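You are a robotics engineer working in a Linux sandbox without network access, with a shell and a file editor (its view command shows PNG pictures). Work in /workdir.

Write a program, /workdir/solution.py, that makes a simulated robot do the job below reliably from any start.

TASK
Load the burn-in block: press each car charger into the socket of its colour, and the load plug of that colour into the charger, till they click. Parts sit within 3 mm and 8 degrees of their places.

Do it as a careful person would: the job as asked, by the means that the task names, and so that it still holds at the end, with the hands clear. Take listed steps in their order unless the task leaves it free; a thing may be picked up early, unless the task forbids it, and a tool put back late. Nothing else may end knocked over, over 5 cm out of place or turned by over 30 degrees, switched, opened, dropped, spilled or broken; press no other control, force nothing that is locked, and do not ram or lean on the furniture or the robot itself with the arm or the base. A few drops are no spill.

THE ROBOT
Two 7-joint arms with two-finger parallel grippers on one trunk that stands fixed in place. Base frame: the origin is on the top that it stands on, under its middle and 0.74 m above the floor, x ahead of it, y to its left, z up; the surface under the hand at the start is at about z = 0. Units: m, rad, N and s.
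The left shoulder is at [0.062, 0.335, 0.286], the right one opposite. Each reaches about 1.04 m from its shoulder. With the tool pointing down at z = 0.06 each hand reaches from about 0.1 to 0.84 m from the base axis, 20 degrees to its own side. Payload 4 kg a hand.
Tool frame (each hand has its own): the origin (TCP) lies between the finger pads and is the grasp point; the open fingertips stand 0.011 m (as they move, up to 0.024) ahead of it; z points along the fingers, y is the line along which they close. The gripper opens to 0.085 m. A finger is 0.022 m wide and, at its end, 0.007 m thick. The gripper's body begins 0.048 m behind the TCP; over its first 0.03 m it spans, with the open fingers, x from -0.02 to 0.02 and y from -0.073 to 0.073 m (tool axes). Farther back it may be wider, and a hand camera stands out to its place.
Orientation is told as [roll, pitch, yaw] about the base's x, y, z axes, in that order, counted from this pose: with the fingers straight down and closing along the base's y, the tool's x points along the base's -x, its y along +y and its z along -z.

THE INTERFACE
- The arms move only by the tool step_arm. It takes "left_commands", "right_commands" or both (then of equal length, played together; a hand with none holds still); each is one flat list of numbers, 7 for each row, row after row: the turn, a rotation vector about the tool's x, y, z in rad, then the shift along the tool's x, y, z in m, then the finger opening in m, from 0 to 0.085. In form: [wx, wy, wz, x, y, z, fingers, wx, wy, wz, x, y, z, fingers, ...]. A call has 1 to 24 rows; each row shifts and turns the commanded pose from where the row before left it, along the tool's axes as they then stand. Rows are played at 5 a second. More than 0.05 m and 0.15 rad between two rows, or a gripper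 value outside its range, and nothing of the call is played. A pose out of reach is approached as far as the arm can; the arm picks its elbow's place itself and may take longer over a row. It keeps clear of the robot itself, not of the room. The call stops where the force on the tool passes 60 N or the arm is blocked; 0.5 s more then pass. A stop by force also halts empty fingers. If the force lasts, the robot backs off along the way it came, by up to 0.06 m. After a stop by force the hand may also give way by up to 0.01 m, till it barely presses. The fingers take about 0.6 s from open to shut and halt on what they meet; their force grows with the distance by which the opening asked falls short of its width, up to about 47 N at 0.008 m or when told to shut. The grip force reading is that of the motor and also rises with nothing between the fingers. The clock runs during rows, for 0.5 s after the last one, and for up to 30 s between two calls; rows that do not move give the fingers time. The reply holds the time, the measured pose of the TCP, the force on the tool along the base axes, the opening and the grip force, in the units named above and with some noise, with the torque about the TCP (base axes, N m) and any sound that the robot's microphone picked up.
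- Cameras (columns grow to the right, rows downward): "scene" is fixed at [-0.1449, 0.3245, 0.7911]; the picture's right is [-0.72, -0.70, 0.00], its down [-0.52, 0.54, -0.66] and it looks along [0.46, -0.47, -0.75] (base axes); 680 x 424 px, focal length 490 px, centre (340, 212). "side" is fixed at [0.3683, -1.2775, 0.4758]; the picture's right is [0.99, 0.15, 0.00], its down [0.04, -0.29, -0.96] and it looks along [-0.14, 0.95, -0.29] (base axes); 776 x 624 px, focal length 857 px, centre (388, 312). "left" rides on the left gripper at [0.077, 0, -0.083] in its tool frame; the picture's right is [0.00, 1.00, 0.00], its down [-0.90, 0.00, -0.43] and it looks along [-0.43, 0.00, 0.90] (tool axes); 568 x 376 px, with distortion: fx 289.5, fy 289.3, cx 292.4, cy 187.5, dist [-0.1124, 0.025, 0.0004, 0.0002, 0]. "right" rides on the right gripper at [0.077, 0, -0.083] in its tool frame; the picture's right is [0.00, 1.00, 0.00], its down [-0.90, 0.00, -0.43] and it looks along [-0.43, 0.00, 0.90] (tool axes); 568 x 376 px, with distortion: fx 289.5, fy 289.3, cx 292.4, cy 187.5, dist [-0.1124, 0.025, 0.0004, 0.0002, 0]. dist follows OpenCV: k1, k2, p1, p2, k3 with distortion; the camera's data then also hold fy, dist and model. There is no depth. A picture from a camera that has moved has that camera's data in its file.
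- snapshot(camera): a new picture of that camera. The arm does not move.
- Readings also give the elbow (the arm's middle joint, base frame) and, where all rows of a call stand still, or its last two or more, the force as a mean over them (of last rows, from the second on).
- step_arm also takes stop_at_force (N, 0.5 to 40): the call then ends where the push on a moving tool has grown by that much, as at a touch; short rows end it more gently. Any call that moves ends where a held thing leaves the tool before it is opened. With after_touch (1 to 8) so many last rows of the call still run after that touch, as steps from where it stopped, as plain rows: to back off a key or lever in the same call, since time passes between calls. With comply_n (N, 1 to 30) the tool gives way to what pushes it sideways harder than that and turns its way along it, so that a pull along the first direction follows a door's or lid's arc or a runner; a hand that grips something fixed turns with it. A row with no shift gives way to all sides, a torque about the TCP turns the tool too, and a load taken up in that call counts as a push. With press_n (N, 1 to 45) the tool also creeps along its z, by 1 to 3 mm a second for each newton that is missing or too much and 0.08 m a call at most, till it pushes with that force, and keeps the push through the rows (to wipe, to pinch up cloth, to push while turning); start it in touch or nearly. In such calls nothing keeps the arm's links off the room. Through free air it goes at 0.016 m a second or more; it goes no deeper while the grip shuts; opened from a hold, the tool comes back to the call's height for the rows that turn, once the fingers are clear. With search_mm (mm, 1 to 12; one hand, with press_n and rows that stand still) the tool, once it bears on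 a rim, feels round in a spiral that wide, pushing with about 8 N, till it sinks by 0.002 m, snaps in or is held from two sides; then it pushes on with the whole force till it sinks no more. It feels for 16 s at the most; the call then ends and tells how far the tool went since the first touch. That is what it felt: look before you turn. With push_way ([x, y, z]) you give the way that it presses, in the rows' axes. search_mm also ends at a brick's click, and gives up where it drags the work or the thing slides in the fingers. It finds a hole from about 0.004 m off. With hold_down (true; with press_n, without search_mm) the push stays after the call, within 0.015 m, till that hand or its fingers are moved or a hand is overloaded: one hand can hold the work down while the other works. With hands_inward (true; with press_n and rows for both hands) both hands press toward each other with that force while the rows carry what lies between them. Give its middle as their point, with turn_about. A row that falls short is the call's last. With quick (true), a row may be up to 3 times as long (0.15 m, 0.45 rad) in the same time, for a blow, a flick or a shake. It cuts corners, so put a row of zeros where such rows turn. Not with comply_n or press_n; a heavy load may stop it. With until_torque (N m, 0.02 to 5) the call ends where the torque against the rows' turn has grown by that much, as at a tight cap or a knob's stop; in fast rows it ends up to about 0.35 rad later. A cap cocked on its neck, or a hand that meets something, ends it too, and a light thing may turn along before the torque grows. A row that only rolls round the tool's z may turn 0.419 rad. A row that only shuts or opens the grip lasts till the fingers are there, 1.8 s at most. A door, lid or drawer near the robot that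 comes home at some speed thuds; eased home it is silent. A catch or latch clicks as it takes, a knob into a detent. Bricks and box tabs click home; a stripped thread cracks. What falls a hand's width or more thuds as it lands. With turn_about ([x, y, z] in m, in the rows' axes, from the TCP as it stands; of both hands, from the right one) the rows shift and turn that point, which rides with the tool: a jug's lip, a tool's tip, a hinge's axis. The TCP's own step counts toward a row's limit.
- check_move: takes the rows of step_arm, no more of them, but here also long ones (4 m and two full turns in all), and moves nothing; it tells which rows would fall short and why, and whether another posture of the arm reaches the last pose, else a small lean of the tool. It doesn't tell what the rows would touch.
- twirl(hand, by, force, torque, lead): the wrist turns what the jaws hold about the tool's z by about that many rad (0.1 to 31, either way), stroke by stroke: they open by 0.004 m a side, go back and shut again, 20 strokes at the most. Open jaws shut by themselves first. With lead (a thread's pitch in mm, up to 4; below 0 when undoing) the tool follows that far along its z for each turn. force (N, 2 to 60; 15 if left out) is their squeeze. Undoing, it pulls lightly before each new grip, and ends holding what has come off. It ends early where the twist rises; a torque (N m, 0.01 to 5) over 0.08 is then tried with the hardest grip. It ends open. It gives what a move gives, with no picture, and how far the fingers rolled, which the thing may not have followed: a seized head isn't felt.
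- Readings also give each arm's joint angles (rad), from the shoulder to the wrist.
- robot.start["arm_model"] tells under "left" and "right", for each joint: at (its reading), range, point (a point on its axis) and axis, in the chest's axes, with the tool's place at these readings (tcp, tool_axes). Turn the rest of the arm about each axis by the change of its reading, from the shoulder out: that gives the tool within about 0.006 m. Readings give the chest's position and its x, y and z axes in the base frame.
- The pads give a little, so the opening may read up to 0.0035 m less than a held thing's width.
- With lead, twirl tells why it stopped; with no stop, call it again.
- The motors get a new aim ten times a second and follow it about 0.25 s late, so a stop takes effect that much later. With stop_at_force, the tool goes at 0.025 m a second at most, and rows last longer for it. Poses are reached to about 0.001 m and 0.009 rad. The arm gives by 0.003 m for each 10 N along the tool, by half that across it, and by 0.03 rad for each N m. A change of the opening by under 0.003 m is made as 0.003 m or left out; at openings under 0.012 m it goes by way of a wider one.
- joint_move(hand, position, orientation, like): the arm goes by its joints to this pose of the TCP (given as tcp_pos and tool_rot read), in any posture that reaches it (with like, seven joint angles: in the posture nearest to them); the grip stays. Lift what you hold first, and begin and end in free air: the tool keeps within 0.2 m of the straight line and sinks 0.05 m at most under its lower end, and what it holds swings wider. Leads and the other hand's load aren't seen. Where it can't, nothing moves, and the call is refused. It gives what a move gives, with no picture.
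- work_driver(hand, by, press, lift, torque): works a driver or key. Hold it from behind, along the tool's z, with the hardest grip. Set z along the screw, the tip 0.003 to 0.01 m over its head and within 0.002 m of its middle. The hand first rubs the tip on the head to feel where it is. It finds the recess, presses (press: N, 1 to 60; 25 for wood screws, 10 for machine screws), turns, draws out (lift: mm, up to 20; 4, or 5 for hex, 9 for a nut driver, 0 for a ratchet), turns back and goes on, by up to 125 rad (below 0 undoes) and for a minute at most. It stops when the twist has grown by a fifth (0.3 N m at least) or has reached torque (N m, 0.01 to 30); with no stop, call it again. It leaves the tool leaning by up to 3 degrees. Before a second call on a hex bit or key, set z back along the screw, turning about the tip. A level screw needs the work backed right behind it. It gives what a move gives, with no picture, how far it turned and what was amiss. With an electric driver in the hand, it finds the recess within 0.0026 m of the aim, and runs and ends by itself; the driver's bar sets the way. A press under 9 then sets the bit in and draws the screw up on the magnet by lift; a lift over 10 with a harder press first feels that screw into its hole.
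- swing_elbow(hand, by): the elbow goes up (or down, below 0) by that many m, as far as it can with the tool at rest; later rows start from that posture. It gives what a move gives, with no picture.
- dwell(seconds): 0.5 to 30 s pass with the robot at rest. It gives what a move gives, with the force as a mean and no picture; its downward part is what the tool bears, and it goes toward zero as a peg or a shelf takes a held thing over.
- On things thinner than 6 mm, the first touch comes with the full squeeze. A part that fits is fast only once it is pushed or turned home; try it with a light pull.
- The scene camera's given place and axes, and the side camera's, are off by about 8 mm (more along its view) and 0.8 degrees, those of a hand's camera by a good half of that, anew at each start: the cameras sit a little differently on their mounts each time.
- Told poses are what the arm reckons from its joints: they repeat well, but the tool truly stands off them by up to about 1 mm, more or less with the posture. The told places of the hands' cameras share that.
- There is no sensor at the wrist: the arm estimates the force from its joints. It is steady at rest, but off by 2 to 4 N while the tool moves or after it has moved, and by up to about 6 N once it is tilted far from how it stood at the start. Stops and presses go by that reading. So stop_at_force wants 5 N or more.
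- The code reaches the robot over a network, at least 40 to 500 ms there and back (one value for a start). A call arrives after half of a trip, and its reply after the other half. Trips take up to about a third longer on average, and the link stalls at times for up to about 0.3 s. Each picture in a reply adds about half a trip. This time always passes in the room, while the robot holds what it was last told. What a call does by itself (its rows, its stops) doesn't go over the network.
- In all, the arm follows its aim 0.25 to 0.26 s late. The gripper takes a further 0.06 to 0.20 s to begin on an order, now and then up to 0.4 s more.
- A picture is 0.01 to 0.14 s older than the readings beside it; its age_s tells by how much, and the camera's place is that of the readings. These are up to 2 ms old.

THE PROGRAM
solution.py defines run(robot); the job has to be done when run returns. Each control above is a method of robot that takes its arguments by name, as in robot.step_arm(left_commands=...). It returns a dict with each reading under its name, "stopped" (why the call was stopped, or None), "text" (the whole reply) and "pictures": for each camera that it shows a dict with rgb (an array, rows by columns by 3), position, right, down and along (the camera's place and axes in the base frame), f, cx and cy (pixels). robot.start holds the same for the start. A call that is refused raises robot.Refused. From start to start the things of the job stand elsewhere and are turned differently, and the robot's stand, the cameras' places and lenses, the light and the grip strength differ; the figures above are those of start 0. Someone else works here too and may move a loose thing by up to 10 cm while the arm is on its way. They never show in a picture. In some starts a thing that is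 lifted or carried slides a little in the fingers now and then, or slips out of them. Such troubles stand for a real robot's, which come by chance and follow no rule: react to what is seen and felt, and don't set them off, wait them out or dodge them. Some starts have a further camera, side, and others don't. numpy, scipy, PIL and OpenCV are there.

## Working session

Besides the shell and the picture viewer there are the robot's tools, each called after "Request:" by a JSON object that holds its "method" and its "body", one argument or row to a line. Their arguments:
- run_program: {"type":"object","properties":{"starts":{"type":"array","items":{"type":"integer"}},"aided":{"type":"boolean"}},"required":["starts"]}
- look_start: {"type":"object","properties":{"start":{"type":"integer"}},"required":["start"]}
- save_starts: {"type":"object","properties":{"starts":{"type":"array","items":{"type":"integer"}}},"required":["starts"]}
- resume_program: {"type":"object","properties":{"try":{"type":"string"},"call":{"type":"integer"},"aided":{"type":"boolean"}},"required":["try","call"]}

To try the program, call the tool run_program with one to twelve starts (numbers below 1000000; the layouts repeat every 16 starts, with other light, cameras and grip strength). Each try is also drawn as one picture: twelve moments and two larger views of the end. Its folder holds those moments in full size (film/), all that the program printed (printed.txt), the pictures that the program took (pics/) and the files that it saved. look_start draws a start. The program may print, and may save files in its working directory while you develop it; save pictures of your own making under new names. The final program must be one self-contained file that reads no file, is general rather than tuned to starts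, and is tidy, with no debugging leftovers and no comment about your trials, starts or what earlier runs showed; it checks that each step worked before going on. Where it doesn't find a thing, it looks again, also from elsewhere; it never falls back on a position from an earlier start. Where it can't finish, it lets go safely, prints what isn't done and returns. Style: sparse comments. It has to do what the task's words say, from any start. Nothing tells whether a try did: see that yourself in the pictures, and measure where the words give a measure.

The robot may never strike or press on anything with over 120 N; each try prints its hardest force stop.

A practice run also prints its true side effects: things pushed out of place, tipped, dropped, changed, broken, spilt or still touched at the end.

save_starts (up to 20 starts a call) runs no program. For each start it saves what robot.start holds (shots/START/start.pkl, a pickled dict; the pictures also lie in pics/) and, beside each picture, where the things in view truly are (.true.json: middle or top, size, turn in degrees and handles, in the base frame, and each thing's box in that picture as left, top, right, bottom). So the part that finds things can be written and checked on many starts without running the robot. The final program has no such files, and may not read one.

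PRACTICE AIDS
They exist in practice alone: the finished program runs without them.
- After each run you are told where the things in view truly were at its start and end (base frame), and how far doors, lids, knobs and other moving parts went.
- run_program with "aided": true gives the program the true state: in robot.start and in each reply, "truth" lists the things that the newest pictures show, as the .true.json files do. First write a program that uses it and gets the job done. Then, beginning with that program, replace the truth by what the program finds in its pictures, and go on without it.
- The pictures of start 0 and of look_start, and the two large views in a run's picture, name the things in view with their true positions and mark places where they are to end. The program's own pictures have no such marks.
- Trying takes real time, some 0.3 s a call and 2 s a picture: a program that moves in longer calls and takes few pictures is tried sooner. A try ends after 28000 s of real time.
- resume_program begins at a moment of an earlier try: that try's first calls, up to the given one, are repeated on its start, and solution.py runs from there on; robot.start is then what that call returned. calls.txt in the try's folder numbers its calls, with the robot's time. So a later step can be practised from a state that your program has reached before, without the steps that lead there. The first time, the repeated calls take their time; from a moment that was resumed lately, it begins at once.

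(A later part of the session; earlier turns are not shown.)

```bash
cd /workdir && cat src/20_vision.py
```

```text
# ---------------------------------------------------------------- pictures

class Picture:
    """A hand camera's picture, freed of distortion."""
    MARGIN = 24

    def __init__(self, data, arm):
        self.arm, self.tool = arm, arm.pose
        self.told = Pose(np.array(data["position"], float), frame(data["along"], data["down"]))
        self.focal = np.array([data["f"], data.get("fy", data["f"])], float)
        self.centre = np.array([data["cx"], data["cy"]], float) + self.MARGIN
        height, width = data["rgb"].shape[:2]
        self.size = np.array([width, height]) + 2 * self.MARGIN
        lens, pinhole = ([[self.focal[0], 0, c[0]], [0, self.focal[1], c[1]], [0, 0, 1]]
                         for c in (self.centre - self.MARGIN, self.centre))
        u, v = cv2.initUndistortRectifyMap(np.array(lens), np.array(data.get("dist", [0.0] * 5), float), None,
                                           np.array(pinhole), tuple(self.size.tolist()), cv2.CV_32FC1)
        rgb = cv2.GaussianBlur(np.asarray(data["rgb"], np.float32), (0, 0), 0.6)
        self.rgb = cv2.remap(rgb, u, v, cv2.INTER_CUBIC, borderMode=cv2.BORDER_REPLICATE).clip(1, 255)
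        self.blind = (u < 1) | (v < 1) | (u > width - 2) | (v > height - 2)
        self.maps = {}
        for finger in np.split(finger_points(arm.width), 2):
            self.blind |= self.shadow(self.tool(finger), 6)

    @property
    def pose(self):
        return self.told @ self.arm.mount

    def pixels(self, points):
        local = self.pose.inv()(points)
        return local[..., :2] / np.maximum(local[..., 2:], 1e-3) * self.focal + self.centre

    def rays(self, pixels):
        flat = (np.asarray(pixels, float) - self.centre) / self.focal
        return unit(np.concatenate([flat, np.ones_like(flat[..., :1])], -1)) @ self.pose.R.T

    def on_level(self, pixels, z):
        rays, eye = self.rays(pixels), self.pose.p
        return eye + rays * (z - eye[2]) / np.minimum(rays[..., 2:], -0.05)

    def shadow(self, points, grow=0):
        """The pixels that the hull of these points covers."""
        mask = np.zeros(self.size[::-1], np.uint8)
        hull = cv2.convexHull(np.int32(np.round(self.pixels(points).clip(-5000, 5000))))
        cv2.fillConvexPoly(mask, hull, 1)
        return cv2.polylines(mask, [hull], True, 1, 2 * grow + 1) > 0

    def sees(self, pixels):
        u, v = np.moveaxis(np.clip(np.round(pixels), 0, self.size - 1).astype(int), -1, 0)
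        return ~self.blind[v, u]

    def likeness(self, colour):
        """How much each pixel looks like that colour, whatever its shading; 1 is a fair threshold."""
        if colour not in self.maps:
            r, g, b = cv2.split(self.rgb)
            top = np.maximum(np.maximum(r, g), b) + 10
            if colour == "red":
                value = (r - g - np.abs(g - b) / 2) / top / 0.25
            elif colour == "yellow":
                value = (np.minimum(r, g) - b - np.maximum(g - r, 0)) / top / 0.3
            elif colour == "blue":
                value = (b - np.maximum(r, g)) / top / 0.3
            else:
                low = np.minimum(np.minimum(r, g), b)
                bright = np.minimum(top / np.median(top[~self.blind]), 1.0)
                value = (low / top * (0.5 + 0.5 * bright) - 0.4) / 0.35
            self.maps[colour] = value
        return self.maps[colour]

    def disc(self, radius):
        size = int(radius * self.focal[0] / self.pose.p[2] + 0.5) * 2 + 1
        return cv2.getStructuringElement(cv2.MORPH_ELLIPSE, (size, size))

    def patches(self, colour):
        """The likeness with print and highlights filled in."""
        if (colour, "filled") not in self.maps:
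            gap = self.disc(0.0015 if colour == "white" else 0.003)
            self.maps[colour, "filled"] = cv2.morphologyEx(self.likeness(colour), cv2.MORPH_CLOSE, gap)
        return self.maps[colour, "filled"]


def sample(image, pixels):
    return cv2.remap(image, np.float32(pixels), None, cv2.INTER_LINEAR, borderMode=cv2.BORDER_REPLICATE)


def fit_circle(points):
    middle = points[:, :2].mean(0)
    flat = points[:, :2] - middle
    fit = np.linalg.lstsq(np.column_stack([2 * flat, np.ones(len(flat))]), (flat ** 2).sum(1), rcond=None)[0]
    radii = np.linalg.norm(flat - fit[:2], axis=1)
    return middle + fit[:2], radii.mean(), radii.std()


def rings_in(picture):
    """The socket rings in view, as colour and outline."""
    found = {}
    for colour in COLOURS:
        value = picture.rgb.min(2) / 150 if colour == "white" else picture.likeness(colour)
        for level in (1.0, 1.25, 1.5, 0.8):
            outlines, tree = cv2.findContours(np.uint8((value > level) & ~picture.blind), cv2.RETR_CCOMP,
                                              cv2.CHAIN_APPROX_NONE)
            for i, outline in enumerate(outlines):
                if tree[0, i, 2] < 0 or len(outline) < 40:
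                    continue
                _, radius, spread = fit_circle(picture.on_level(outline[:, 0], RING_Z))
                if abs(radius - SOCKET_RADIUS) < 0.003 and spread < found.get(colour, (0.0008,))[0]:
                    found[colour] = spread, outline[:, 0]
    return {colour: outline for colour, (_, outline) in found.items()}


def ring_centre(picture, outline, z=RING_Z):
    return fit_circle(picture.on_level(outline, z))[0]


def socket_row(rings):
    """The block's rough pose and each colour's place along it, if these rings make a row of four."""
    centres = {colour: ring_centre(picture, outline) for picture, colour, outline in rings}
    if len(centres) < len(COLOURS):
        return None
    order = sorted(centres, key=lambda colour: centres[colour][1])
    points = np.array([centres[colour] for colour in order])
    places = SOCKET_PITCH * (np.arange(4) - 1.5)
    way = unit(points[-1] - points[0])
    if np.abs(points - points.mean(0) - np.outer(places, way)).max() > 0.012:
        return None
    return Pose(np.append(points.mean(0), 0.0), frame(UP, np.append(way, 0.0))), dict(zip(order, places))


def calibrate(arm, rings, block, places):
    """Finds the camera's true seat on the hand together with the block's pose."""
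    def moved(x):
        return block.nudged([x[6], x[7], x[8], 0, 0, x[9]])

    def errors(x):
        arm.mount = Pose(np.zeros(3)).nudged(x[:6])
        off = [ring_centre(picture, outline, RING_Z + x[8]) - moved(x)((0, places[colour], 0))[:2]
               for picture, colour, outline in rings if colour != "white"]
        return np.concatenate([np.ravel(off) / 0.0005, x[:3] / 0.004, x[3:6] / 0.008, [x[8] / 0.0015]])

    x = least_squares(errors, np.zeros(10), loss="soft_l1", x_scale=0.001).x
    if np.median(np.abs(errors(x))) > 2:
        raise Setback("the views of the sockets don't agree")
    return moved(x)


def find_slot(picture, top):
    """The slot in a charger's face near `top`, as its pose and how well it shows."""
    steps = np.arange(-56, 57) * 0.00025
    pixels = picture.pixels(top + lattice(steps, steps, [0.0])).reshape(len(steps), len(steps), 2)
    patch = sample(picture.rgb.max(2), pixels)
    x, y = np.meshgrid(steps[20:-20], steps[20:-20], indexing="ij")
    within = np.float32(np.hypot(x, y) < 0.009)

    def match(angle):
        along, across = x * np.cos(angle) + y * np.sin(angle), y * np.cos(angle) - x * np.sin(angle)
        bright = np.clip(np.maximum(np.abs(along) - 0.0062, np.abs(across) - 0.0025) / 0.001 + 0.5, 0, 1)
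        scores = np.nan_to_num(cv2.matchTemplate(patch, np.float32(bright), cv2.TM_CCOEFF_NORMED, mask=within))
        i, j = np.unravel_index(scores.argmax(), scores.shape)
        return scores[i, j], angle, np.array([i - 20, j - 20, 0]) * 0.00025

    rough = max(map(match, np.radians(np.arange(0, 180, 10))), key=lambda m: m[0])[1]
    score, angle, shift = max(map(match, rough + np.radians(np.arange(-8, 8.1, 0.5))), key=lambda m: m[0])
    return Pose(top + shift, turn(UP, angle)), score


# ---------------------------------------------------------------- the parts

def lathe(*profile):
    angles = np.linspace(0, 2 * np.pi, 24, endpoint=False)
    return np.array([(r * np.cos(a), r * np.sin(a), z) for z, r in profile for a in angles]) / 1000


@dataclass(eq=False)
class Shape:
    """A part's form about its middle: z points from its tip to its back, x along its width."""
    name: str
    pieces: list
    coloured: int
    round: bool
    size: tuple
    rest_height: float
    rest_slope: float

    def lying(self, at, heading, level):
        """The pose at rest on a level top, with the back toward `heading`."""
        axis = np.array([np.cos(heading), np.sin(heading), np.tan(self.rest_slope)])
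        return Pose(np.array([at[0], at[1], level + self.rest_height]), frame(axis, UP))

    @property
    def points(self):
        return np.vstack(self.pieces)

    def solids(self, pose):
        return [box(pose, piece.min(0), piece.max(0), piece[:, 0].max() if self.round else 0.0)
                for piece in self.pieces]


CHARGER = Shape("charger", [lathe((30, 13), (8, 13)), lathe((8, 10.3), (-20.5, 10.3), (-28, 5.5))], 2,
                True, (0.026, 0.026, 0.06), 0.012, 0.087)
PLUG = Shape("plug", [lattice((-0.01, 0.01), (-0.006, 0.006), (-0.0125, 0.0215)),
                      lattice((-0.006, 0.006), (-0.00225, 0.00225), (-0.0215, -0.0125))], 1,
             False, (0.02, 0.012, 0.043), 0.006, 0.0)


def outline(picture, shape, pose):
    """Points of the coloured body's silhouette, in its own frame, with their outward ways in the picture."""
    hulls = []
    for piece in shape.pieces:
        pixels = picture.pixels(pose(piece))
        order = cv2.convexHull(np.float32(pixels), returnPoints=False)[:, 0]
        sides = np.roll(pixels[order], -1, axis=0) - pixels[order]
        hulls.append((piece[order], pixels[order], sides, unit(sides[:, ::-1] * [1, -1] + 1e-9)))
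    points, normals = [], []
    for i, (corners, pixels, sides, outward) in enumerate(hulls[:shape.coloured]):
        run = np.append(0, np.cumsum(np.linalg.norm(sides, axis=1)))
        steps = np.linspace(0, run[-1], 56, endpoint=False)
        side = np.searchsorted(run, steps, side="right") - 1
        share = ((steps - run[side]) / np.diff(run)[side])[:, None]
        spots = pixels[side] + share * sides[side]
        free = np.ones(len(steps), bool)
        for _, others, _, ways in hulls[:i] + hulls[i + 1:]:
            free &= (spots @ ways.T - (others * ways).sum(1)).max(1) > 0.3
        points.append((corners[side] + share * (np.roll(corners, -1, axis=0) - corners)[side])[free])
        normals.append(outward[side][free])
    return np.vstack(points), np.vstack(normals)


def edges(picture, shape, colour, pose, reach, scenery):
    """For each visible silhouette point: the point, the plane of sight through the nearest edge, and its strength."""
    points, normals = outline(picture, shape, pose)
    world, eye = pose(points), picture.pose.p
    pixels = picture.pixels(world)
    seen = picture.sees(pixels) & picture.sees(pixels + 3 * normals) & scenery.in_sight(world, eye)
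    share = seen.mean()
    if seen.sum() < 8:
        return points[:0], points[:0], np.empty(0), 0.0
    points, normals, pixels = points[seen], normals[seen], pixels[seen]
    width = max(2.0, reach * picture.focal[0] / np.linalg.norm(pose.p - eye))
    offsets = np.arange(-np.ceil(width) - 2.5, np.ceil(width) + 2.6, 0.5)
    profile = sample(picture.patches(colour), pixels[:, None] + offsets[:, None] * normals[:, None]).clip(0.0, 2.0)
    fall = (profile[:, :-8] + profile[:, 2:-6] - profile[:, 6:-2] - profile[:, 8:]) / 2
    fall *= np.clip(profile[:, :-8] * 4 - 2.4, 0, 1)
    offsets = offsets[4:-4]
    best = 1 + np.argmax((fall * np.exp(-0.5 * (offsets / width) ** 2))[:, 1:-1], axis=1)
    before, peak, after = (fall[np.arange(len(best)), best + k] for k in (-1, 0, 1))
    fine = np.clip((after - before) / np.maximum(2 * peak - before - after, 1e-6) / 4, -0.5, 0.5)
    found = pixels + (offsets[best] + fine)[:, None] * normals
    planes = unit(np.cross(picture.rays(found), picture.rays(found + normals[:, ::-1] * [1, -1])))
    return points, planes, np.clip(peak / (0.12 if colour == "white" else 0.25) - 0.5, 0, 1), share


def fit_pose(pictures, shape, colour, pose, freedom, scenery, reaches=(0.008, 0.005, 0.003, 0.002)):
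    """Draws the silhouette onto the edges; `freedom` is how far shifts and turns may stray. Gives pose and merit."""
    stiffness = np.append(freedom, 0.0001) ** -2
    strayed = np.zeros(7)
    for reach in reaches:
        found = [edges(picture, shape, colour, pose, reach, scenery) for picture in pictures]
        points, planes, strength = (np.concatenate([f[k] for f in found]) for k in range(3))
        if len(points) < 12:
            return pose, 0.0
        eyes = np.concatenate([np.tile(p.pose.p, (len(f[0]), 1)) for p, f in zip(pictures, found)])

        def misses():
            return ((pose(points) - eyes) * planes).sum(1) + strayed[6]

        for _ in range(4):
            weight = strength / (1 + (misses() / (0.3 * reach)) ** 2) / 0.001 ** 2
            J = np.column_stack([planes, np.cross(points @ pose.R.T, planes), np.ones(len(points))])
            step = -np.linalg.solve(J.T @ (J * weight[:, None]) + np.diag(stiffness),
                                    J.T @ (weight * misses()) + strayed * stiffness)
            strayed += step
            pose = Pose(pose.p + step[:3], turn(step[3:6], 1.0) @ pose.R)
    agreement = np.mean(strength * np.exp(-0.5 * (misses() / 0.001) ** 2))
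    return pose, agreement * min(1.0, max(f[3] for f in found) / 0.8)


FLAT = np.array([0.02, 0.02, 0.00001, 0.0002, 0.0002, 1.0])
LOOSE = np.array([0.02, 0.02, 0.001, 0.04, 0.04, 1.0])
FREE = np.array([0.02, 0.02, 0.01, 0.4, 0.4, 1.0])


def blobs(picture, colour):
    """Patches of that colour that are about a part's size, as middle and end pixels."""
    for level in (1.0, 1.2, 1.4, 0.8) if colour == "white" else (1.0, 1.4, 0.8):
        mask = np.uint8((picture.patches(colour) > level) & ~picture.blind)
        mask = cv2.morphologyEx(mask, cv2.MORPH_OPEN, picture.disc(0.0055))
        for patch in cv2.findContours(mask, cv2.RETR_EXTERNAL, cv2.CHAIN_APPROX_SIMPLE)[0]:
            flat = np.float32(picture.on_level(patch[:, 0], 0.02)[:, :2])
            moments = cv2.moments(flat)
            if 0.00025 < moments["m00"] < 0.003:
                middle = np.array([moments["m10"], moments["m01"], 0.02 * moments["m00"]]) / moments["m00"]
                yield middle, np.arctan2(2 * moments["mu11"], moments["mu20"] - moments["mu02"]) / 2


class Scenery:
    """What stands round the parts: what they can rest on, and what can hide them."""

    def __init__(self, block, others):
        self.block = block
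        fixture = fixture_solids(block)
        self.fixture = Obstacles(fixture)
        self.tall = Obstacles(fixture[3:] + others)
        self.tops = Obstacles([fixture[0], fixture[1], fixture[3]])

    def in_sight(self, points, eye):
        steps = np.array([0.006, 0.014, 0.024, 0.036, 0.05, 0.07, 0.09, 0.11, 0.135])
        way = points[:, None] + steps[:, None] * unit(eye - points)[:, None]
        near = self.tall.distances(way[len(way) // 2]).min(1) < 0.08
        if not near.any():
            return np.ones(len(points), bool)
        return self.tall.distances(way.reshape(-1, 3), near).min(0).reshape(len(points), -1).min(1) > -0.0005

    def level(self, at):
        """The height of the bench, mat or block at that spot."""
        heights = self.block.p[2] + np.array([0.0, MAT_Z, BLOCK_Z])
        under = np.diag(self.tops.distances(np.column_stack([np.tile(at[:2], (3, 1)), heights - 0.002]))) < 0
        return heights[under].max() if under.any() else -np.inf

    def on_title(self, at):
        x, y, _ = self.block.inv()(at)
        return abs(x - 0.215) < 0.012 and abs(y - 0.21) < 0.08


@dataclass(eq=False)
class Sighting:
    shape: Shape
    colour: str
    pose: Pose
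    merit: float
    flat: bool = False
    sure: bool = False

    def near(self, other, distance=0.025):
        return self.colour == other.colour and np.linalg.norm(self.pose.p - other.pose.p) < distance


def guesses(picture, middle, heading, scenery):
    """The ways in which a part could rest so as to show at this patch."""
    ray = unit(middle - picture.pose.p)

    def at(z):
        return middle + ray * (z - middle[2]) / ray[2]

    block = scenery.block
    for level in block.p[2] + np.array([BLOCK_Z, MAT_Z, 0.0]):
        if scenery.level(at(level + 0.008)) >= level:
            for shape, way in itertools.product((CHARGER, PLUG), (heading, heading + np.pi)):
                pose = shape.lying(at(level + shape.rest_height), way, level)
                yield shape, pose.shifted(-0.004 * pose.R[:, 2])
            break
    for shape, places, z in ((CHARGER, RINGS, 0.042), (PLUG, HOLDERS, 0.0385)):
        for x, y in places:
            if np.linalg.norm(block((x, y, z + 0.01)) - at(z + 0.01)) < 0.015:
                yield shape, block @ Pose(np.array([x, y, z]), turn(UP, np.pi / 2))


def sightings(picture, colour, scenery):
    """For each patch of that colour, the best reading of it as a charger and as a plug."""
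    found, tried = [], []
    for middle, heading in blobs(picture, colour):
        if any(np.linalg.norm(middle - t) < 0.004 for t in tried):
            continue
        tried.append(middle)
        for shape, pose in guesses(picture, middle, heading, scenery):
            pose, merit = fit_pose([picture], shape, colour, pose, LOOSE, scenery)
            if colour == "white" and scenery.on_title(pose.p):
                merit /= 2
            found.append(Sighting(shape, colour, pose, merit))
    return best_apart(found, by_shape=True)


def best_apart(found, by_shape=False):
    kept = []
    for s in sorted(found, key=lambda s: -s.merit):
        if s.merit > 0.35 and not any(s.near(t) and (s.shape is t.shape or not by_shape) for t in kept):
            kept.append(s)
    return kept


def turned_round(pose, shift):
    return pose @ Pose(np.array([0.0, 0.0, shift]), turn((0, 1, 0), np.pi))


def tab_evidence(picture, pose):
    """Above 0 if the plug's stripes, which lie by its tab, are at the end where this pose has the tab."""
    facing = unit(picture.pose.p - pose.p) @ pose.R[:, 1]
    scores = []
    for way in (pose, turned_round(pose, 0.009)):
        along = np.linspace(-0.011, 0.001, 24, endpoint=False)
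        pixels = picture.pixels(way(lattice(np.linspace(-0.0055, 0.0055, 15), [0.006 * np.sign(facing)], along)))
        if not picture.sees(pixels).all():
            return 0.0
        patch = sample(picture.rgb, pixels.reshape(15, 24, 2))
        ripple = np.linalg.norm(np.exp(2j * np.pi * along / 0.003) @ patch.mean(0)) / 24
        lettering = np.linalg.norm(np.diff(patch, 2, axis=0).std((0, 1)))
        scores.append(np.log((ripple + 0.5) / (lettering + 0.5)))
    return (scores[0] - scores[1]) * abs(facing)


def examine(pictures, guess, scenery):
    """The full pose that explains some close pictures best, starting from a guess."""
    shape, colour = guess.shape, guess.colour

    def fit(start, freedom):
        return Sighting(shape, colour, *fit_pose(pictures, shape, colour, start, freedom, scenery))

    starts = [way.nudged([0, 0, 0, pitch, 0, 0])
              for way in (guess.pose, turned_round(guess.pose, 0.008)) for pitch in (0.0, 0.45, -0.45)]
    free = max((fit(start, FREE) for start in starts), key=lambda s: s.merit)
    evidence = sum(tab_evidence(picture, free.pose) for picture in pictures) if shape is PLUG else np.inf
    if evidence < 0:
        free = fit(turned_round(free.pose, 0.009), FREE)
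    free.sure = len(pictures) > 1 and abs(evidence) > 1.2

    level = scenery.level(free.pose((0, 0, 0.004)))
    if abs(free.pose.R[2, 2]) > 0.7 or not np.isfinite(level):
        return free
    flat = fit(shape.lying(free.pose.p, np.arctan2(free.pose.R[1, 2], free.pose.R[0, 2]), level), FLAT)
    flat.flat = True
    points = flat.pose(shape.points)
    if scenery.fixture.gap(points) < -0.0018:
        return free
    borne = all(scenery.level(flat.pose((0, 0, z))) == level for z in shape.size[2] * np.array([-0.35, 0.45]))
    borne &= scenery.fixture.gap(points + 0.002 * UP) > 0.001
    flat.sure = (borne or len(pictures) > 1) and abs(evidence) > 1.2
    return flat if flat.merit > free.merit - (0.22 if borne else 0.07) else free
```

```bash
cd /workdir && cat src/30_task.py
```

```text
# ---------------------------------------------------------------- ways to hold a part

@dataclass
class Grip:
    """The tool's pose in the part's frame. `direct` grips leave the part free to be plugged in."""
    cost: float
    tool: Pose
    width: float
    direct: bool


def both_sides(cost, spin, approach, closing, tip, width, direct):
    for side in (1, -1):
        R = spin @ frame(approach, side * np.array(closing))
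        yield Grip(cost, Pose(spin @ tip - fingertip(width) * R[:, 2], R), width, direct)


def top_grips(shape):
    spins = np.arange(6) * np.pi / 6 if shape.round else [0.0]
    for spin, lean in itertools.product(spins, (0.0, 0.25, -0.25, 0.5, -0.5)):
        tip = (0, 0, shape.size[2] / 2 - 0.015 + 0.008 * abs(np.sin(lean)))
        yield from both_sides(2 * abs(lean), turn(UP, spin), (0, -np.sin(lean), -np.cos(lean)), (1, 0, 0),
                              tip, shape.size[0], True)


def lying_grips(shape):
    """Grips across the part and from end to end; each list pairs a cost with a measure."""
    if shape.round:
        holds = [(0.0, 0.021, 0.026), (0.3, 0.026, 0.026), (0.8, 0.031, 0.026), (0.8, -0.007, 0.0206),
                 (1.1, -0.016, 0.0206)]
        depths = [(0.0, 0.0105), (0.1, 0.0085), (0.5, 0.006)]
        rolls = [(1.5 * abs(roll), roll) for roll in (0.0, 0.17, -0.17, 0.35, -0.35)]
    else:
        holds = [(0.0, 0.006, 0.02), (0.2, 0.012, 0.02), (0.4, -0.002, 0.02), (0.8, 0.02, 0.02), (0.8, -0.01, 0.02)]
        depths = [(0.0, 0.0046), (0.6, 0.003), (1.6, 0.001)]
        rolls = [(5 * abs(roll), roll) for roll in (0.0, 0.17, -0.17)]
    leans = np.radians([45, 36, 53, 62, 25, 12, 0, -12, -25, -36, -48, -60])
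    for lean, (shallow, depth) in itertools.product(leans, depths):
        rise, lead = 0.011 * abs(np.sin(lean)) - depth, 0.0078 * np.sin(2 * lean)
        for (awkward, along, width), (skewed, roll) in itertools.product(holds, rolls):
            cost = shallow + awkward + skewed
            way = turn(UP, roll), (0, -np.cos(lean), -np.sin(lean)), (1, 0, 0), (0, rise, along - lead), width
            yield from both_sides(cost + 0.8 * abs(lean), *way, False)
            if 0.6 < lean < 1.0 and along > 0 and cost < 0.7:
                yield from both_sides(cost + 2 * abs(lean - np.pi / 4), *way, True)
        for aside in (0.0, 0.003, -0.003, 0.006, -0.006):
            tip = np.array([aside - lead / 2, rise, 0])
            approach, across = np.array([[-np.sin(lean), -np.cos(lean), 0], [np.cos(lean), -np.sin(lean), 0]])
            margin = min(tip @ approach, 0.011 - abs(tip @ across)) + (0.0 if shape.round else 0.002)
            if margin > 0.0025:
                cost = 1.2 + abs(lean) + 60 * abs(aside) + 300 * max(0.0, 0.0065 - margin)
                yield from both_sides(cost, np.eye(3), approach, (0, 0, 1), tip, shape.size[2], False)


@dataclass
class Pick:
    cost: float
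    grip: Grip
    opening: float
    joints: np.ndarray


def tool_at(position, yaw, pitch):
    return Pose(np.array(position, float), turn(UP, yaw) @ turn((0, 1, 0), pitch) @ TOOL_DOWN)


# ---------------------------------------------------------------- the work station

HOVER = 0.07
RESTING_Z, HOME_Z = 0.069, {CHARGER: 0.055, PLUG: 0.0975}
SWEEP = [((0.38, -0.2, 0.27), np.pi, 0), ((0.4, -0.4, 0.27), np.pi, 0), ((0.38, 0.05, 0.27), np.pi, 0),
         ((0.35, -0.1, 0.27), 0, 0.4), ((0.35, -0.35, 0.27), 0, 0.4), ((0.38, 0.25, 0.27), np.pi, 0)]
SURVEY = [((0.08, -0.22, 0.2), np.pi, -0.1), ((0.02, 0, 0.2), np.pi, -0.2), ((0.06, 0.2, 0.2), np.pi, 0.1),
          ((0.05, 0, 0.16), np.pi / 2, 0.3), ((0.03, -0.2, 0.2), 0, 0.5), ((0.02, 0, 0.2), 0, 0.5),
          ((0, 0.22, 0.2), 0, 0.5)]
FURTHER = [((0.14, 0.15, 0.24), np.pi, 0.3), ((0.14, -0.15, 0.24), np.pi, 0.3), ((-0.02, 0.15, 0.22), np.pi, -0.2),
           ((-0.02, 0.3, 0.24), np.pi, -0.1), ((-0.02, -0.3, 0.22), np.pi, -0.3), ((0.05, 0, 0.16), -np.pi / 2, 0.3)]


class Station:
    """What is known of the bench, and the moves that are made on it."""

    def __init__(self, robot):
        self.robot = robot
        self.arm, self.idle = Arm(robot, "right"), Arm(robot, "left")
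        self.block = self.scenery = self.held = None
        self.fixed, self.leads, self.misfires = [], [], []
        self.sockets, self.seated = {}, {}

    # -- looking

    def update(self, without=None):
        """Gives the arm its obstacles: the room, what is in the sockets, and the loose parts but one."""
        solids = self.fixed + [s for (shape, _), pose in self.seated.items() for s in shape.solids(pose)]
        for lead in best_apart(self.leads):
            if lead.merit > 0.55 and not (without and lead.near(without, 0.03)):
                solids += lead.shape.solids(lead.pose)
        self.arm.obstacles = Obstacles(solids)

    def snapshot(self):
        reply = self.robot.snapshot(camera=self.arm.name)
        self.arm.read(reply)
        return Picture(reply["pictures"][self.arm.name], self.arm)

    def note(self, picture):
        """Drops the leads that this picture belies and adds those that it shows."""
        def gone(lead):
            pixels = picture.pixels(lead.pose(np.outer([-0.006, 0.004, 0.014], UP)))
            return (picture.sees(pixels).all() and self.scenery.in_sight(lead.pose.p[None], picture.pose.p).all()
                    and sample(picture.patches(lead.colour), pixels[None]).min() < 0.7)

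        def loose(lead):
            return all(np.linalg.norm(lead.pose.p - pose.p) > 0.03 for pose in self.seated.values())

        new = [s for colour in COLOURS for s in sightings(picture, colour, self.scenery) if loose(s)]
        self.leads = best_apart([lead for lead in self.leads if not gone(lead)] + new, by_shape=True)
        self.update()
        return new

    def forget(self, part):
        self.leads = [lead for lead in self.leads if not lead.near(part, 0.03)]

    def lookouts(self, places, origin):
        for position, yaw, pitch in places:
            try:
                self.arm.go(origin @ tool_at(position, yaw, pitch))
            except Setback:
                continue
            yield self.snapshot()

    def prepare(self):
        """Parks the idle arm, finds the block, calibrates the camera on it and notes where the parts lie."""
        arm, idle = self.arm, self.idle
        stand = stand_solids() + [arm.pedestal(), idle.pedestal()]
        for each in (arm, idle):
            each.slide(Pose(np.array([min(each.pose.p[0], 0.42), each.pose.p[1], 0.26]), each.pose.R), step=0.04)
        idle.obstacles = Obstacles(unseen_solids() + stand + arm.solids())
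        idle.go(tool_at((0.12, 0.72, 0.27), 0.5, 0))
        stand += idle.solids()
        arm.obstacles = Obstacles(unseen_solids() + stand)

        pictures, rings, row = [], [], None
        for picture in self.lookouts(SWEEP, Pose(np.zeros(3))):
            pictures.append(picture)
            rings += [(picture, *ring) for ring in rings_in(picture).items()]
            row = socket_row(rings)
            if row:
                break
        else:
            raise Setback("the burn-in block was not found")
        block, places = row
        arm.obstacles = Obstacles(fixture_solids(block) + room_solids(block) + stand)
        for picture in self.lookouts(SURVEY, block):
            pictures.append(picture)
            rings += [(picture, *ring) for ring in rings_in(picture).items()]
        self.block = block = calibrate(arm, rings, block, places)
        self.sockets = {colour: block @ Pose(np.array([0, y, 0]), turn(UP, np.pi / 2)) for colour, y in places.items()}
        self.fixed = fixture_solids(block) + room_solids(block) + stand
        self.scenery = Scenery(block, room_solids(block) + stand)
        for picture in pictures:
            self.note(picture)

    def view(self, target, earlier=(), distance=0.18, slant=0.45):
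        """Takes a picture of `target` at about that slant, from a direction unlike that of earlier pictures."""
        arm, options = self.arm, []
        for yaw, pitch, roll in itertools.product(np.arange(12) * np.pi / 6, (0.45, 0.15, -0.15, -0.45, 0.75),
                                                  (0, 0.4, -0.4)):
            R = turn(UP, yaw) @ turn((0, 1, 0), pitch) @ turn((1, 0, 0), roll) @ TOOL_DOWN
            camera = arm.camera_pose(Pose(np.zeros(3), R))
            swing = Rotation.from_matrix(R @ arm.pose.R.T).magnitude()
            for side, height in itertools.product((0, 0.4, -0.4), (-0.15, -0.35, 0.05)):
                ray = camera.R @ unit([side, height, 1])
                if all(ray @ unit(target - picture.pose.p) < 0.8 for picture in earlier):
                    cost = 3 * abs(np.arccos(-ray[2]) - slant) + 0.4 * abs(side) + abs(height + 0.15) + 0.4 * swing
                    options.append((cost, Pose(target - ray * distance - camera.p, R), ray))
        good = []
        for cost, pose, ray in sorted(options, key=lambda option: option[0]):
            line = target - np.outer(np.linspace(0.04, distance, 15), ray)
            if arm.hand_gap(pose, WIDE_OPEN) > 0.02 and arm.obstacles.gap(line) > 0.012:
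                choice = arm.posture(pose)
                if choice:
                    good.append((cost + 0.4 * choice[0], pose, choice[1]))
            if len(good) == 12:
                break
        if not good:
            raise Setback("no place to look from")
        if arm.opening < WIDE_OPEN and not self.held:
            arm.fingers(WIDE_OPEN)
        arm.travel(*min(good, key=lambda option: option[0])[1:])
        return self.snapshot()

    def study(self, lead):
        """Looks closely at a lead till it is plain what lies there and how."""
        pictures, part = [], None
        for _ in range(3):
            self.update()
            pictures.append(self.view((part or lead).pose.p, pictures))
            self.forget(lead)
            here = [s for s in self.note(pictures[-1]) if s.near(lead, 0.035)]
            found = [examine(pictures, guess, self.scenery) for guess in here + [part] if guess]
            if not found:
                return None
            part = max(found, key=lambda s: s.merit)
            if part.sure and part.merit > (0.75 if len(pictures) == 1 else 0.6):
                self.forget(part)
                self.leads.append(part)
                return part
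        return None

    def find(self, shape, colour):
        ruled_out = []
        for picture in itertools.chain([None], self.lookouts(SURVEY + FURTHER, self.block), [None]):
            if picture:
                self.note(picture)
            for _ in range(3):
                leads = [lead for lead in self.leads if lead.colour == colour and not any(map(lead.near, ruled_out))]
                leads = [lead for lead in leads if lead.shape is shape and lead.merit > (0.7 if picture else 0.35)
                         and not any(lead.near(other) and other.merit > lead.merit + 0.25 for other in leads)]
                if not leads:
                    break
                lead = max(leads, key=lambda s: s.merit)
                part = self.study(lead)
                if part and part.shape is shape:
                    return part
                ruled_out.append(lead)
        raise Setback("it was not found")

    # -- planning

    def room_to_grip(self, tool, grip, opening):
        """The fingers' clearance at the sides as they come down and shut, or None if they would touch."""
        arm = self.arm
        if min(arm.hand_gap(tool, w, loaded=False) for w in (grip.width, opening)) < 0.001:
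            return None
        if arm.body_gap(tool) < 0.006:
            return None
        gap = min(arm.hand_gap(tool.shifted(z * UP), opening, loaded=False) for z in (0.004, 0.02, 0.04, HOVER))
        return gap if gap > 0.0015 else None

    def ways_in(self, shape, colour, grip):
        """Poses of the part at its socket that this grip allows, each with the cost and joints of its approach."""
        arm, socket = self.arm, self.sockets[colour]
        if shape is PLUG:
            home = self.seated.get((CHARGER, colour), socket.shifted(HOME_Z[CHARGER] * UP))
            home, yaws = home.shifted((HOME_Z[PLUG] - HOME_Z[CHARGER]) * UP), (0, np.pi)
        else:
            home, yaws = socket.shifted(RESTING_Z * UP), np.arange(12) * np.pi / 6
        for yaw in yaws:
            pose = home @ Pose(np.zeros(3), turn(UP, yaw))
            tool = pose @ grip.tool
            if arm.hand_gap(tool, grip.width + 0.012, loaded=False) > 0.003 and arm.body_gap(tool) > 0.015:
                choice = arm.posture(tool.shifted(HOVER * UP), tool, tool.shifted(-0.015 * UP))
                if choice:
                    yield choice[0] + 3 * abs(tool.R[:, 2] @ self.block.R[:, 1]), pose, choice[1]

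    def plan_pick(self, part, direct_only=False):
        """The best grip on a part: one that can plug it in, else one to set it down elsewhere."""
        arm, upright = self.arm, part.pose.R[2, 2] > 0.7
        trusted = part.flat or upright or part.shape.round
        options = []
        for grip in top_grips(part.shape) if upright else lying_grips(part.shape):
            if trusted if grip.direct else not direct_only:
                tool = part.pose @ grip.tool
                failed = sum(np.trace(tool.R.T @ m.R) > 2.8 and np.linalg.norm(tool.p - m.p) < 0.03
                             for m in self.misfires)
                options.append((grip.cost + 2.0 * (not grip.direct) + 1.5 * failed, grip, tool))
        best = None
        for cost, grip, tool in sorted(options, key=lambda option: option[0]):
            if best and (direct_only or cost > best.cost):
                break
            rooms = [(self.room_to_grip(tool, grip, grip.width + spare), spare) for spare in (0.016, 0.011, 0.007)]
            rooms = [(min(gap, spare / 2 - 0.001), spare) for gap, spare in rooms if gap]
            if not rooms:
                continue
            gap, spare = max(rooms)
            cost += 700 * max(0.0, 0.005 - gap)
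            if best and cost > best.cost:
                continue
            choice = arm.posture(tool.shifted(HOVER * UP), tool)
            if choice and (not grip.direct or any(self.ways_in(part.shape, part.colour, grip))):
                cost += 0.15 * choice[0]
                if not best or cost < best.cost:
                    best = Pick(cost, grip, grip.width + spare, choice[1])
        return best

    def plan_lay(self, shape, colour, grip):
        """A free place on the mat where the held part can be laid and picked up again to be plugged in."""
        arm, options = self.arm, []
        others = [lead.pose.p for lead in self.leads if lead.merit > 0.55]
        for x, y in itertools.product((0.125, 0.16), np.arange(-0.15, 0.16, 0.05)):
            at = self.block((x, y, MAT_Z))
            crowding = max([0.0] + [0.11 - np.linalg.norm(at - p) for p in others])
            for heading in np.arange(12) * np.pi / 6:
                for roll in np.arange(-3, 4) * 0.26 if shape.round else (0.0, np.pi):
                    pose = shape.lying(at, heading, at[2]).nudged([0, 0, 0, 0, 0, roll])
                    tool = (pose @ grip.tool).shifted(0.001 * UP)
                    swing = Rotation.from_matrix(tool.R @ arm.pose.R.T).magnitude()
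                    cost = 40 * crowding + 0.3 * swing + 2 * np.linalg.norm(tool.p - arm.pose.p) + tool.R[2, 2]
                    options.append((cost + 3 * abs(tool.R[2, 1]), pose, tool))
        unfit = set()
        for _, pose, tool in sorted(options, key=lambda option: option[0]):
            place = tuple(np.round([*pose.p, *pose.R[:, 2]], 3))
            if place in unfit or arm.obstacles.gap(pose(shape.points) + 0.02 * UP) < 0.012:
                continue
            tool = next((t for t in (tool.shifted(z * UP) for z in (0, 0.002, 0.004))
                         if self.room_to_grip(t, grip, grip.width + 0.012)), None)
            choice = tool and arm.posture(tool.shifted(HOVER * UP), tool)
            if choice:
                laid = Sighting(shape, colour, Pose(pose.p, frame(pose.R[:, 2], UP)), 1.0, flat=True)
                again = self.plan_pick(laid, direct_only=True)
                if again and again.cost < 0.8:
                    return laid, tool, choice[1]
                unfit.add(place)
        raise Setback("there is no free place to lay it")

    # -- handling

    def descend(self, tool, force=10):
        """Comes straight down to `tool`, gently over the last stretch."""
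        arm = self.arm
        return (arm.slide(tool.shifted(0.03 * UP), step=0.015, stop_at_force=25)
                and arm.slide(tool, step=0.005, stop_at_force=force))

    def rise(self, height=HOVER):
        self.arm.slide(self.arm.aim.shifted(height * UP), step=0.015)

    def shut_on(self, width):
        self.arm.fingers(0.0)
        if abs(self.arm.width - width) > 0.0035:
            self.arm.fingers(max(self.arm.width, width) + 0.012)
            raise Setback("the grip missed")

    def let_go(self):
        """Eases off, opens the fingers a little and lifts the hand away."""
        arm = self.arm
        arm.slide(arm.pose, rows=2)
        arm.fingers(arm.width + 0.012)
        self.held, arm.load = None, np.empty((0, 3))
        self.rise()

    def pick(self, part):
        arm = self.arm
        self.update(without=part)
        plan = self.plan_pick(part)
        if not plan:
            raise Setback("there is no way to grip it")
        arm.travel((part.pose @ plan.grip.tool).shifted(HOVER * UP), plan.joints)

        picture = self.snapshot()
        pose, merit = fit_pose([picture], part.shape, part.colour, part.pose, FLAT, self.scenery)
        if merit < 0.4 or np.abs(pose(part.shape.points) - part.pose(part.shape.points)).max() > 0.006:
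            self.forget(part)
            self.note(picture)
            self.misfires.append(part.pose @ plan.grip.tool)
            raise Setback("it is no longer where it was")
        tool = pose @ plan.grip.tool
        self.misfires.append(tool)
        arm.fingers(plan.opening)
        if not self.descend(tool) and arm.pose.p[2] > tool.p[2] + 0.0025:
            raise Setback("the fingers met something on the way down")
        arm.settle(tool)
        self.shut_on(plan.grip.width)

        # The pads have squared the part up and centred it between them.
        inside, planned = arm.pose.inv() @ pose, plan.grip.tool.inv()
        in_hand = Pose(inside.p * [1, 0, 1] + planned.p * [0, 1, 0], planned.R)
        self.held = part.shape, part.colour, Grip(0.0, in_hand.inv(), arm.width, plan.grip.direct)
        arm.load = in_hand(part.shape.points)
        self.forget(part)
        self.update()
        self.rise()
        self.check_hold()
        self.misfires.pop()

    def check_hold(self):
        if abs(self.arm.width - self.held[2].width) > 0.003:
            raise Setback("it slipped in the fingers")

    def lay_down(self):
        shape, colour, grip = self.held
        laid, tool, joints = self.plan_lay(shape, colour, grip)
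        self.arm.travel(tool.shifted(HOVER * UP), joints)
        self.check_hold()
        self.descend(tool, force=6)
        self.let_go()
        self.leads.append(laid)

    def fetch(self, shape, colour):
        """Ends with the part in a grip that can plug it in, after laying it down once if need be."""
        for _ in range(3):
            self.pick(self.find(shape, colour))
            if self.held[2].direct:
                return
            self.lay_down()
        raise Setback("no grip on it suits")

    def bring(self):
        """Carries the held part over its socket; gives its pose when it is in."""
        shape, colour, grip = self.held
        way = min(self.ways_in(shape, colour, grip), key=lambda way: way[0], default=None)
        if not way:
            raise Setback("its socket can't be reached")
        self.arm.travel((way[1] @ grip.tool).shifted(HOVER * UP), way[2])
        self.check_hold()
        return way[1]

    def press(self, home_z, limit=50):
        """Pushes straight down till it clicks or resists with `limit`; tells whether it clicked."""
        arm, idle_force = self.arm, self.arm.force[2]
        arm.sounds.clear()
        while not arm.sounds and arm.force[2] - idle_force < limit - 3 and arm.pose.p[2] > home_z - 0.004:
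            push = min(0.003, 0.00025 * (limit - arm.force[2] + idle_force))
            if not arm.slide(arm.aim.shifted(-push * UP), rows=2) or arm.aim.p[2] < home_z - 0.025:
                break
            trace("press", self, home_z)
        return any("snap" in sound or "click" in sound for sound in arm.sounds)

    def read_slot(self, colour, centre_z):
        """Looks at the charger in a socket; gives its pose if its face is at the height that goes with `centre_z`."""
        top, pictures = self.sockets[colour].p + (centre_z + 0.03) * UP, []
        for _ in range(2):
            pictures.append(self.view(top, pictures, distance=0.15, slant=0.4))
            slot, score = find_slot(pictures[-1], top)
            trace("slot", self, (slot, score, top))
            if score > 0.6 and np.linalg.norm(slot.p - top) < 0.0035:
                return slot.shifted(-0.03 * UP)
        return None

    def drop_in_charger(self, colour):
        self.fetch(CHARGER, colour)
        tool = self.bring() @ self.held[2].tool
        trace("hover", self, None)
        self.arm.slide(tool.shifted(0.042 * UP), step=0.015)
        self.arm.settle(tool.shifted(0.042 * UP))
        self.arm.slide(self.arm.aim.shifted(-0.042 * UP), step=0.005, stop_at_force=8)
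        trace("dropped", self, tool)
        if self.arm.pose.p[2] > tool.p[2] + 0.008:
            raise Setback("it did not enter its socket")
        self.let_go()
        self.seated[CHARGER, colour] = self.sockets[colour].shifted(RESTING_Z * UP)
        self.update()

    def press_charger(self, colour, seen):
        """Takes the resting charger from above, turns its slot along the row and presses it home."""
        arm, socket = self.arm, self.sockets[colour]
        del self.seated[CHARGER, colour]
        self.update()
        self.seated[CHARGER, colour] = seen
        options = []
        twist = wrap(angle_about(UP, seen.R[:, 0], socket.R[:, 0]), np.pi)
        for grip, spin in itertools.product(top_grips(CHARGER), (twist, twist - np.copysign(np.pi, twist))):
            start = socket.shifted(RESTING_Z * UP) @ Pose(np.zeros(3), turn(UP, -spin)) @ grip.tool
            options.append((grip.cost + abs(spin), grip, spin, start))
        best = None
        for cost, grip, spin, start in sorted(options, key=lambda option: option[0]):
            if best and cost > best[0]:
                break
            turning = [socket.shifted(RESTING_Z * UP) @ Pose(np.zeros(3), turn(UP, -spin * s)) @ grip.tool
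                       for s in (1, 0.66, 0.33, 0)]
            home = socket.shifted(HOME_Z[CHARGER] * UP) @ grip.tool
            if min(arm.hand_gap(t, 0.04) for t in turning + [home]) < 0.003:
                continue
            choice = arm.posture(start.shifted(0.04 * UP), *turning, home.shifted(-0.012 * UP))
            if choice and (not best or cost + 0.3 * choice[0] < best[0]):
                best = cost + 0.3 * choice[0], turning, home, choice[1]
        if not best:
            raise Setback("its socket can't be reached from above")
        _, turning, home, joints = best
        self.update()
        arm.travel(turning[0].shifted(0.04 * UP), joints)
        arm.fingers(0.04)
        if not self.descend(turning[0]):
            raise Setback("the fingers met something on the way down")
        arm.settle(turning[0])
        self.shut_on(CHARGER.size[0])
        for tool in turning[1:]:
            arm.slide(tool.shifted(0.002 * UP))
        trace("turned", self, None)
        clicked = self.press(home.p[2])
        trace("pressed", self, clicked)
        self.let_go()
        self.seated[CHARGER, colour] = socket.shifted(HOME_Z[CHARGER] * UP)
        self.update()
        return clicked

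    def load_charger(self, colour):
        if (CHARGER, colour) not in self.seated:
            self.drop_in_charger(colour)
        seen = self.read_slot(colour, RESTING_Z)
        if not seen:
            del self.seated[CHARGER, colour]
            raise Setback("it is not in its socket")
        clicked = self.press_charger(colour, seen)
        seen = self.read_slot(colour, HOME_Z[CHARGER])
        if not (clicked and seen):
            raise Setback("it did not click home")
        self.seated[CHARGER, colour] = Pose(self.seated[CHARGER, colour].p, seen.R)

    def load_plug(self, colour):
        arm = self.arm
        self.fetch(PLUG, colour)
        home = self.bring()
        tool = home @ self.held[2].tool
        trace("hover", self, None)
        for miss in (0, 0.003, -0.003, 0.006, -0.006):
            above = tool.shifted(0.0125 * UP + miss * home.R[:, 1])
            arm.slide(above, step=0.015, stop_at_force=15)
            arm.settle(above)
            trace("above", self, above)
            clicked = self.press(tool.p[2])
            trace("pressed", self, clicked)
            if clicked:
                break
            arm.slide(arm.pose.shifted(0.005 * UP))
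        else:
            raise Setback("it did not enter the slot")
        self.let_go()
        self.seated[PLUG, colour] = home
        self.update()

    def recover(self):
        """Leaves the hand empty, open and in free air."""
        arm = self.arm
        if self.held and arm.width < 0.006:
            self.held, arm.load = None, np.empty((0, 3))
        if not self.held and arm.opening == 0:
            arm.fingers(arm.width + 0.012)
        self.update()
        if arm.hand_gap(arm.pose) < 0.03:
            self.rise(0.06)
        if self.held:
            self.lay_down()


def run(robot):
    station = Station(robot)
    steps = [(shape, colour) for shape in (CHARGER, PLUG) for colour in COLOURS]
    station.prepare()
    trace("prepared", station, None)
    for _ in range(4):
        for shape, colour in list(steps):
            if shape is PLUG and (CHARGER, colour) in steps:
                continue
            try:
                (station.load_charger if shape is CHARGER else station.load_plug)(colour)
                steps.remove((shape, colour))
            except Setback as setback:
                print(f"{colour} {shape.name}: {setback}")
                station.recover()
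    for shape, colour in steps:
        print(f"Not done: the {colour} {shape.name}.")
```

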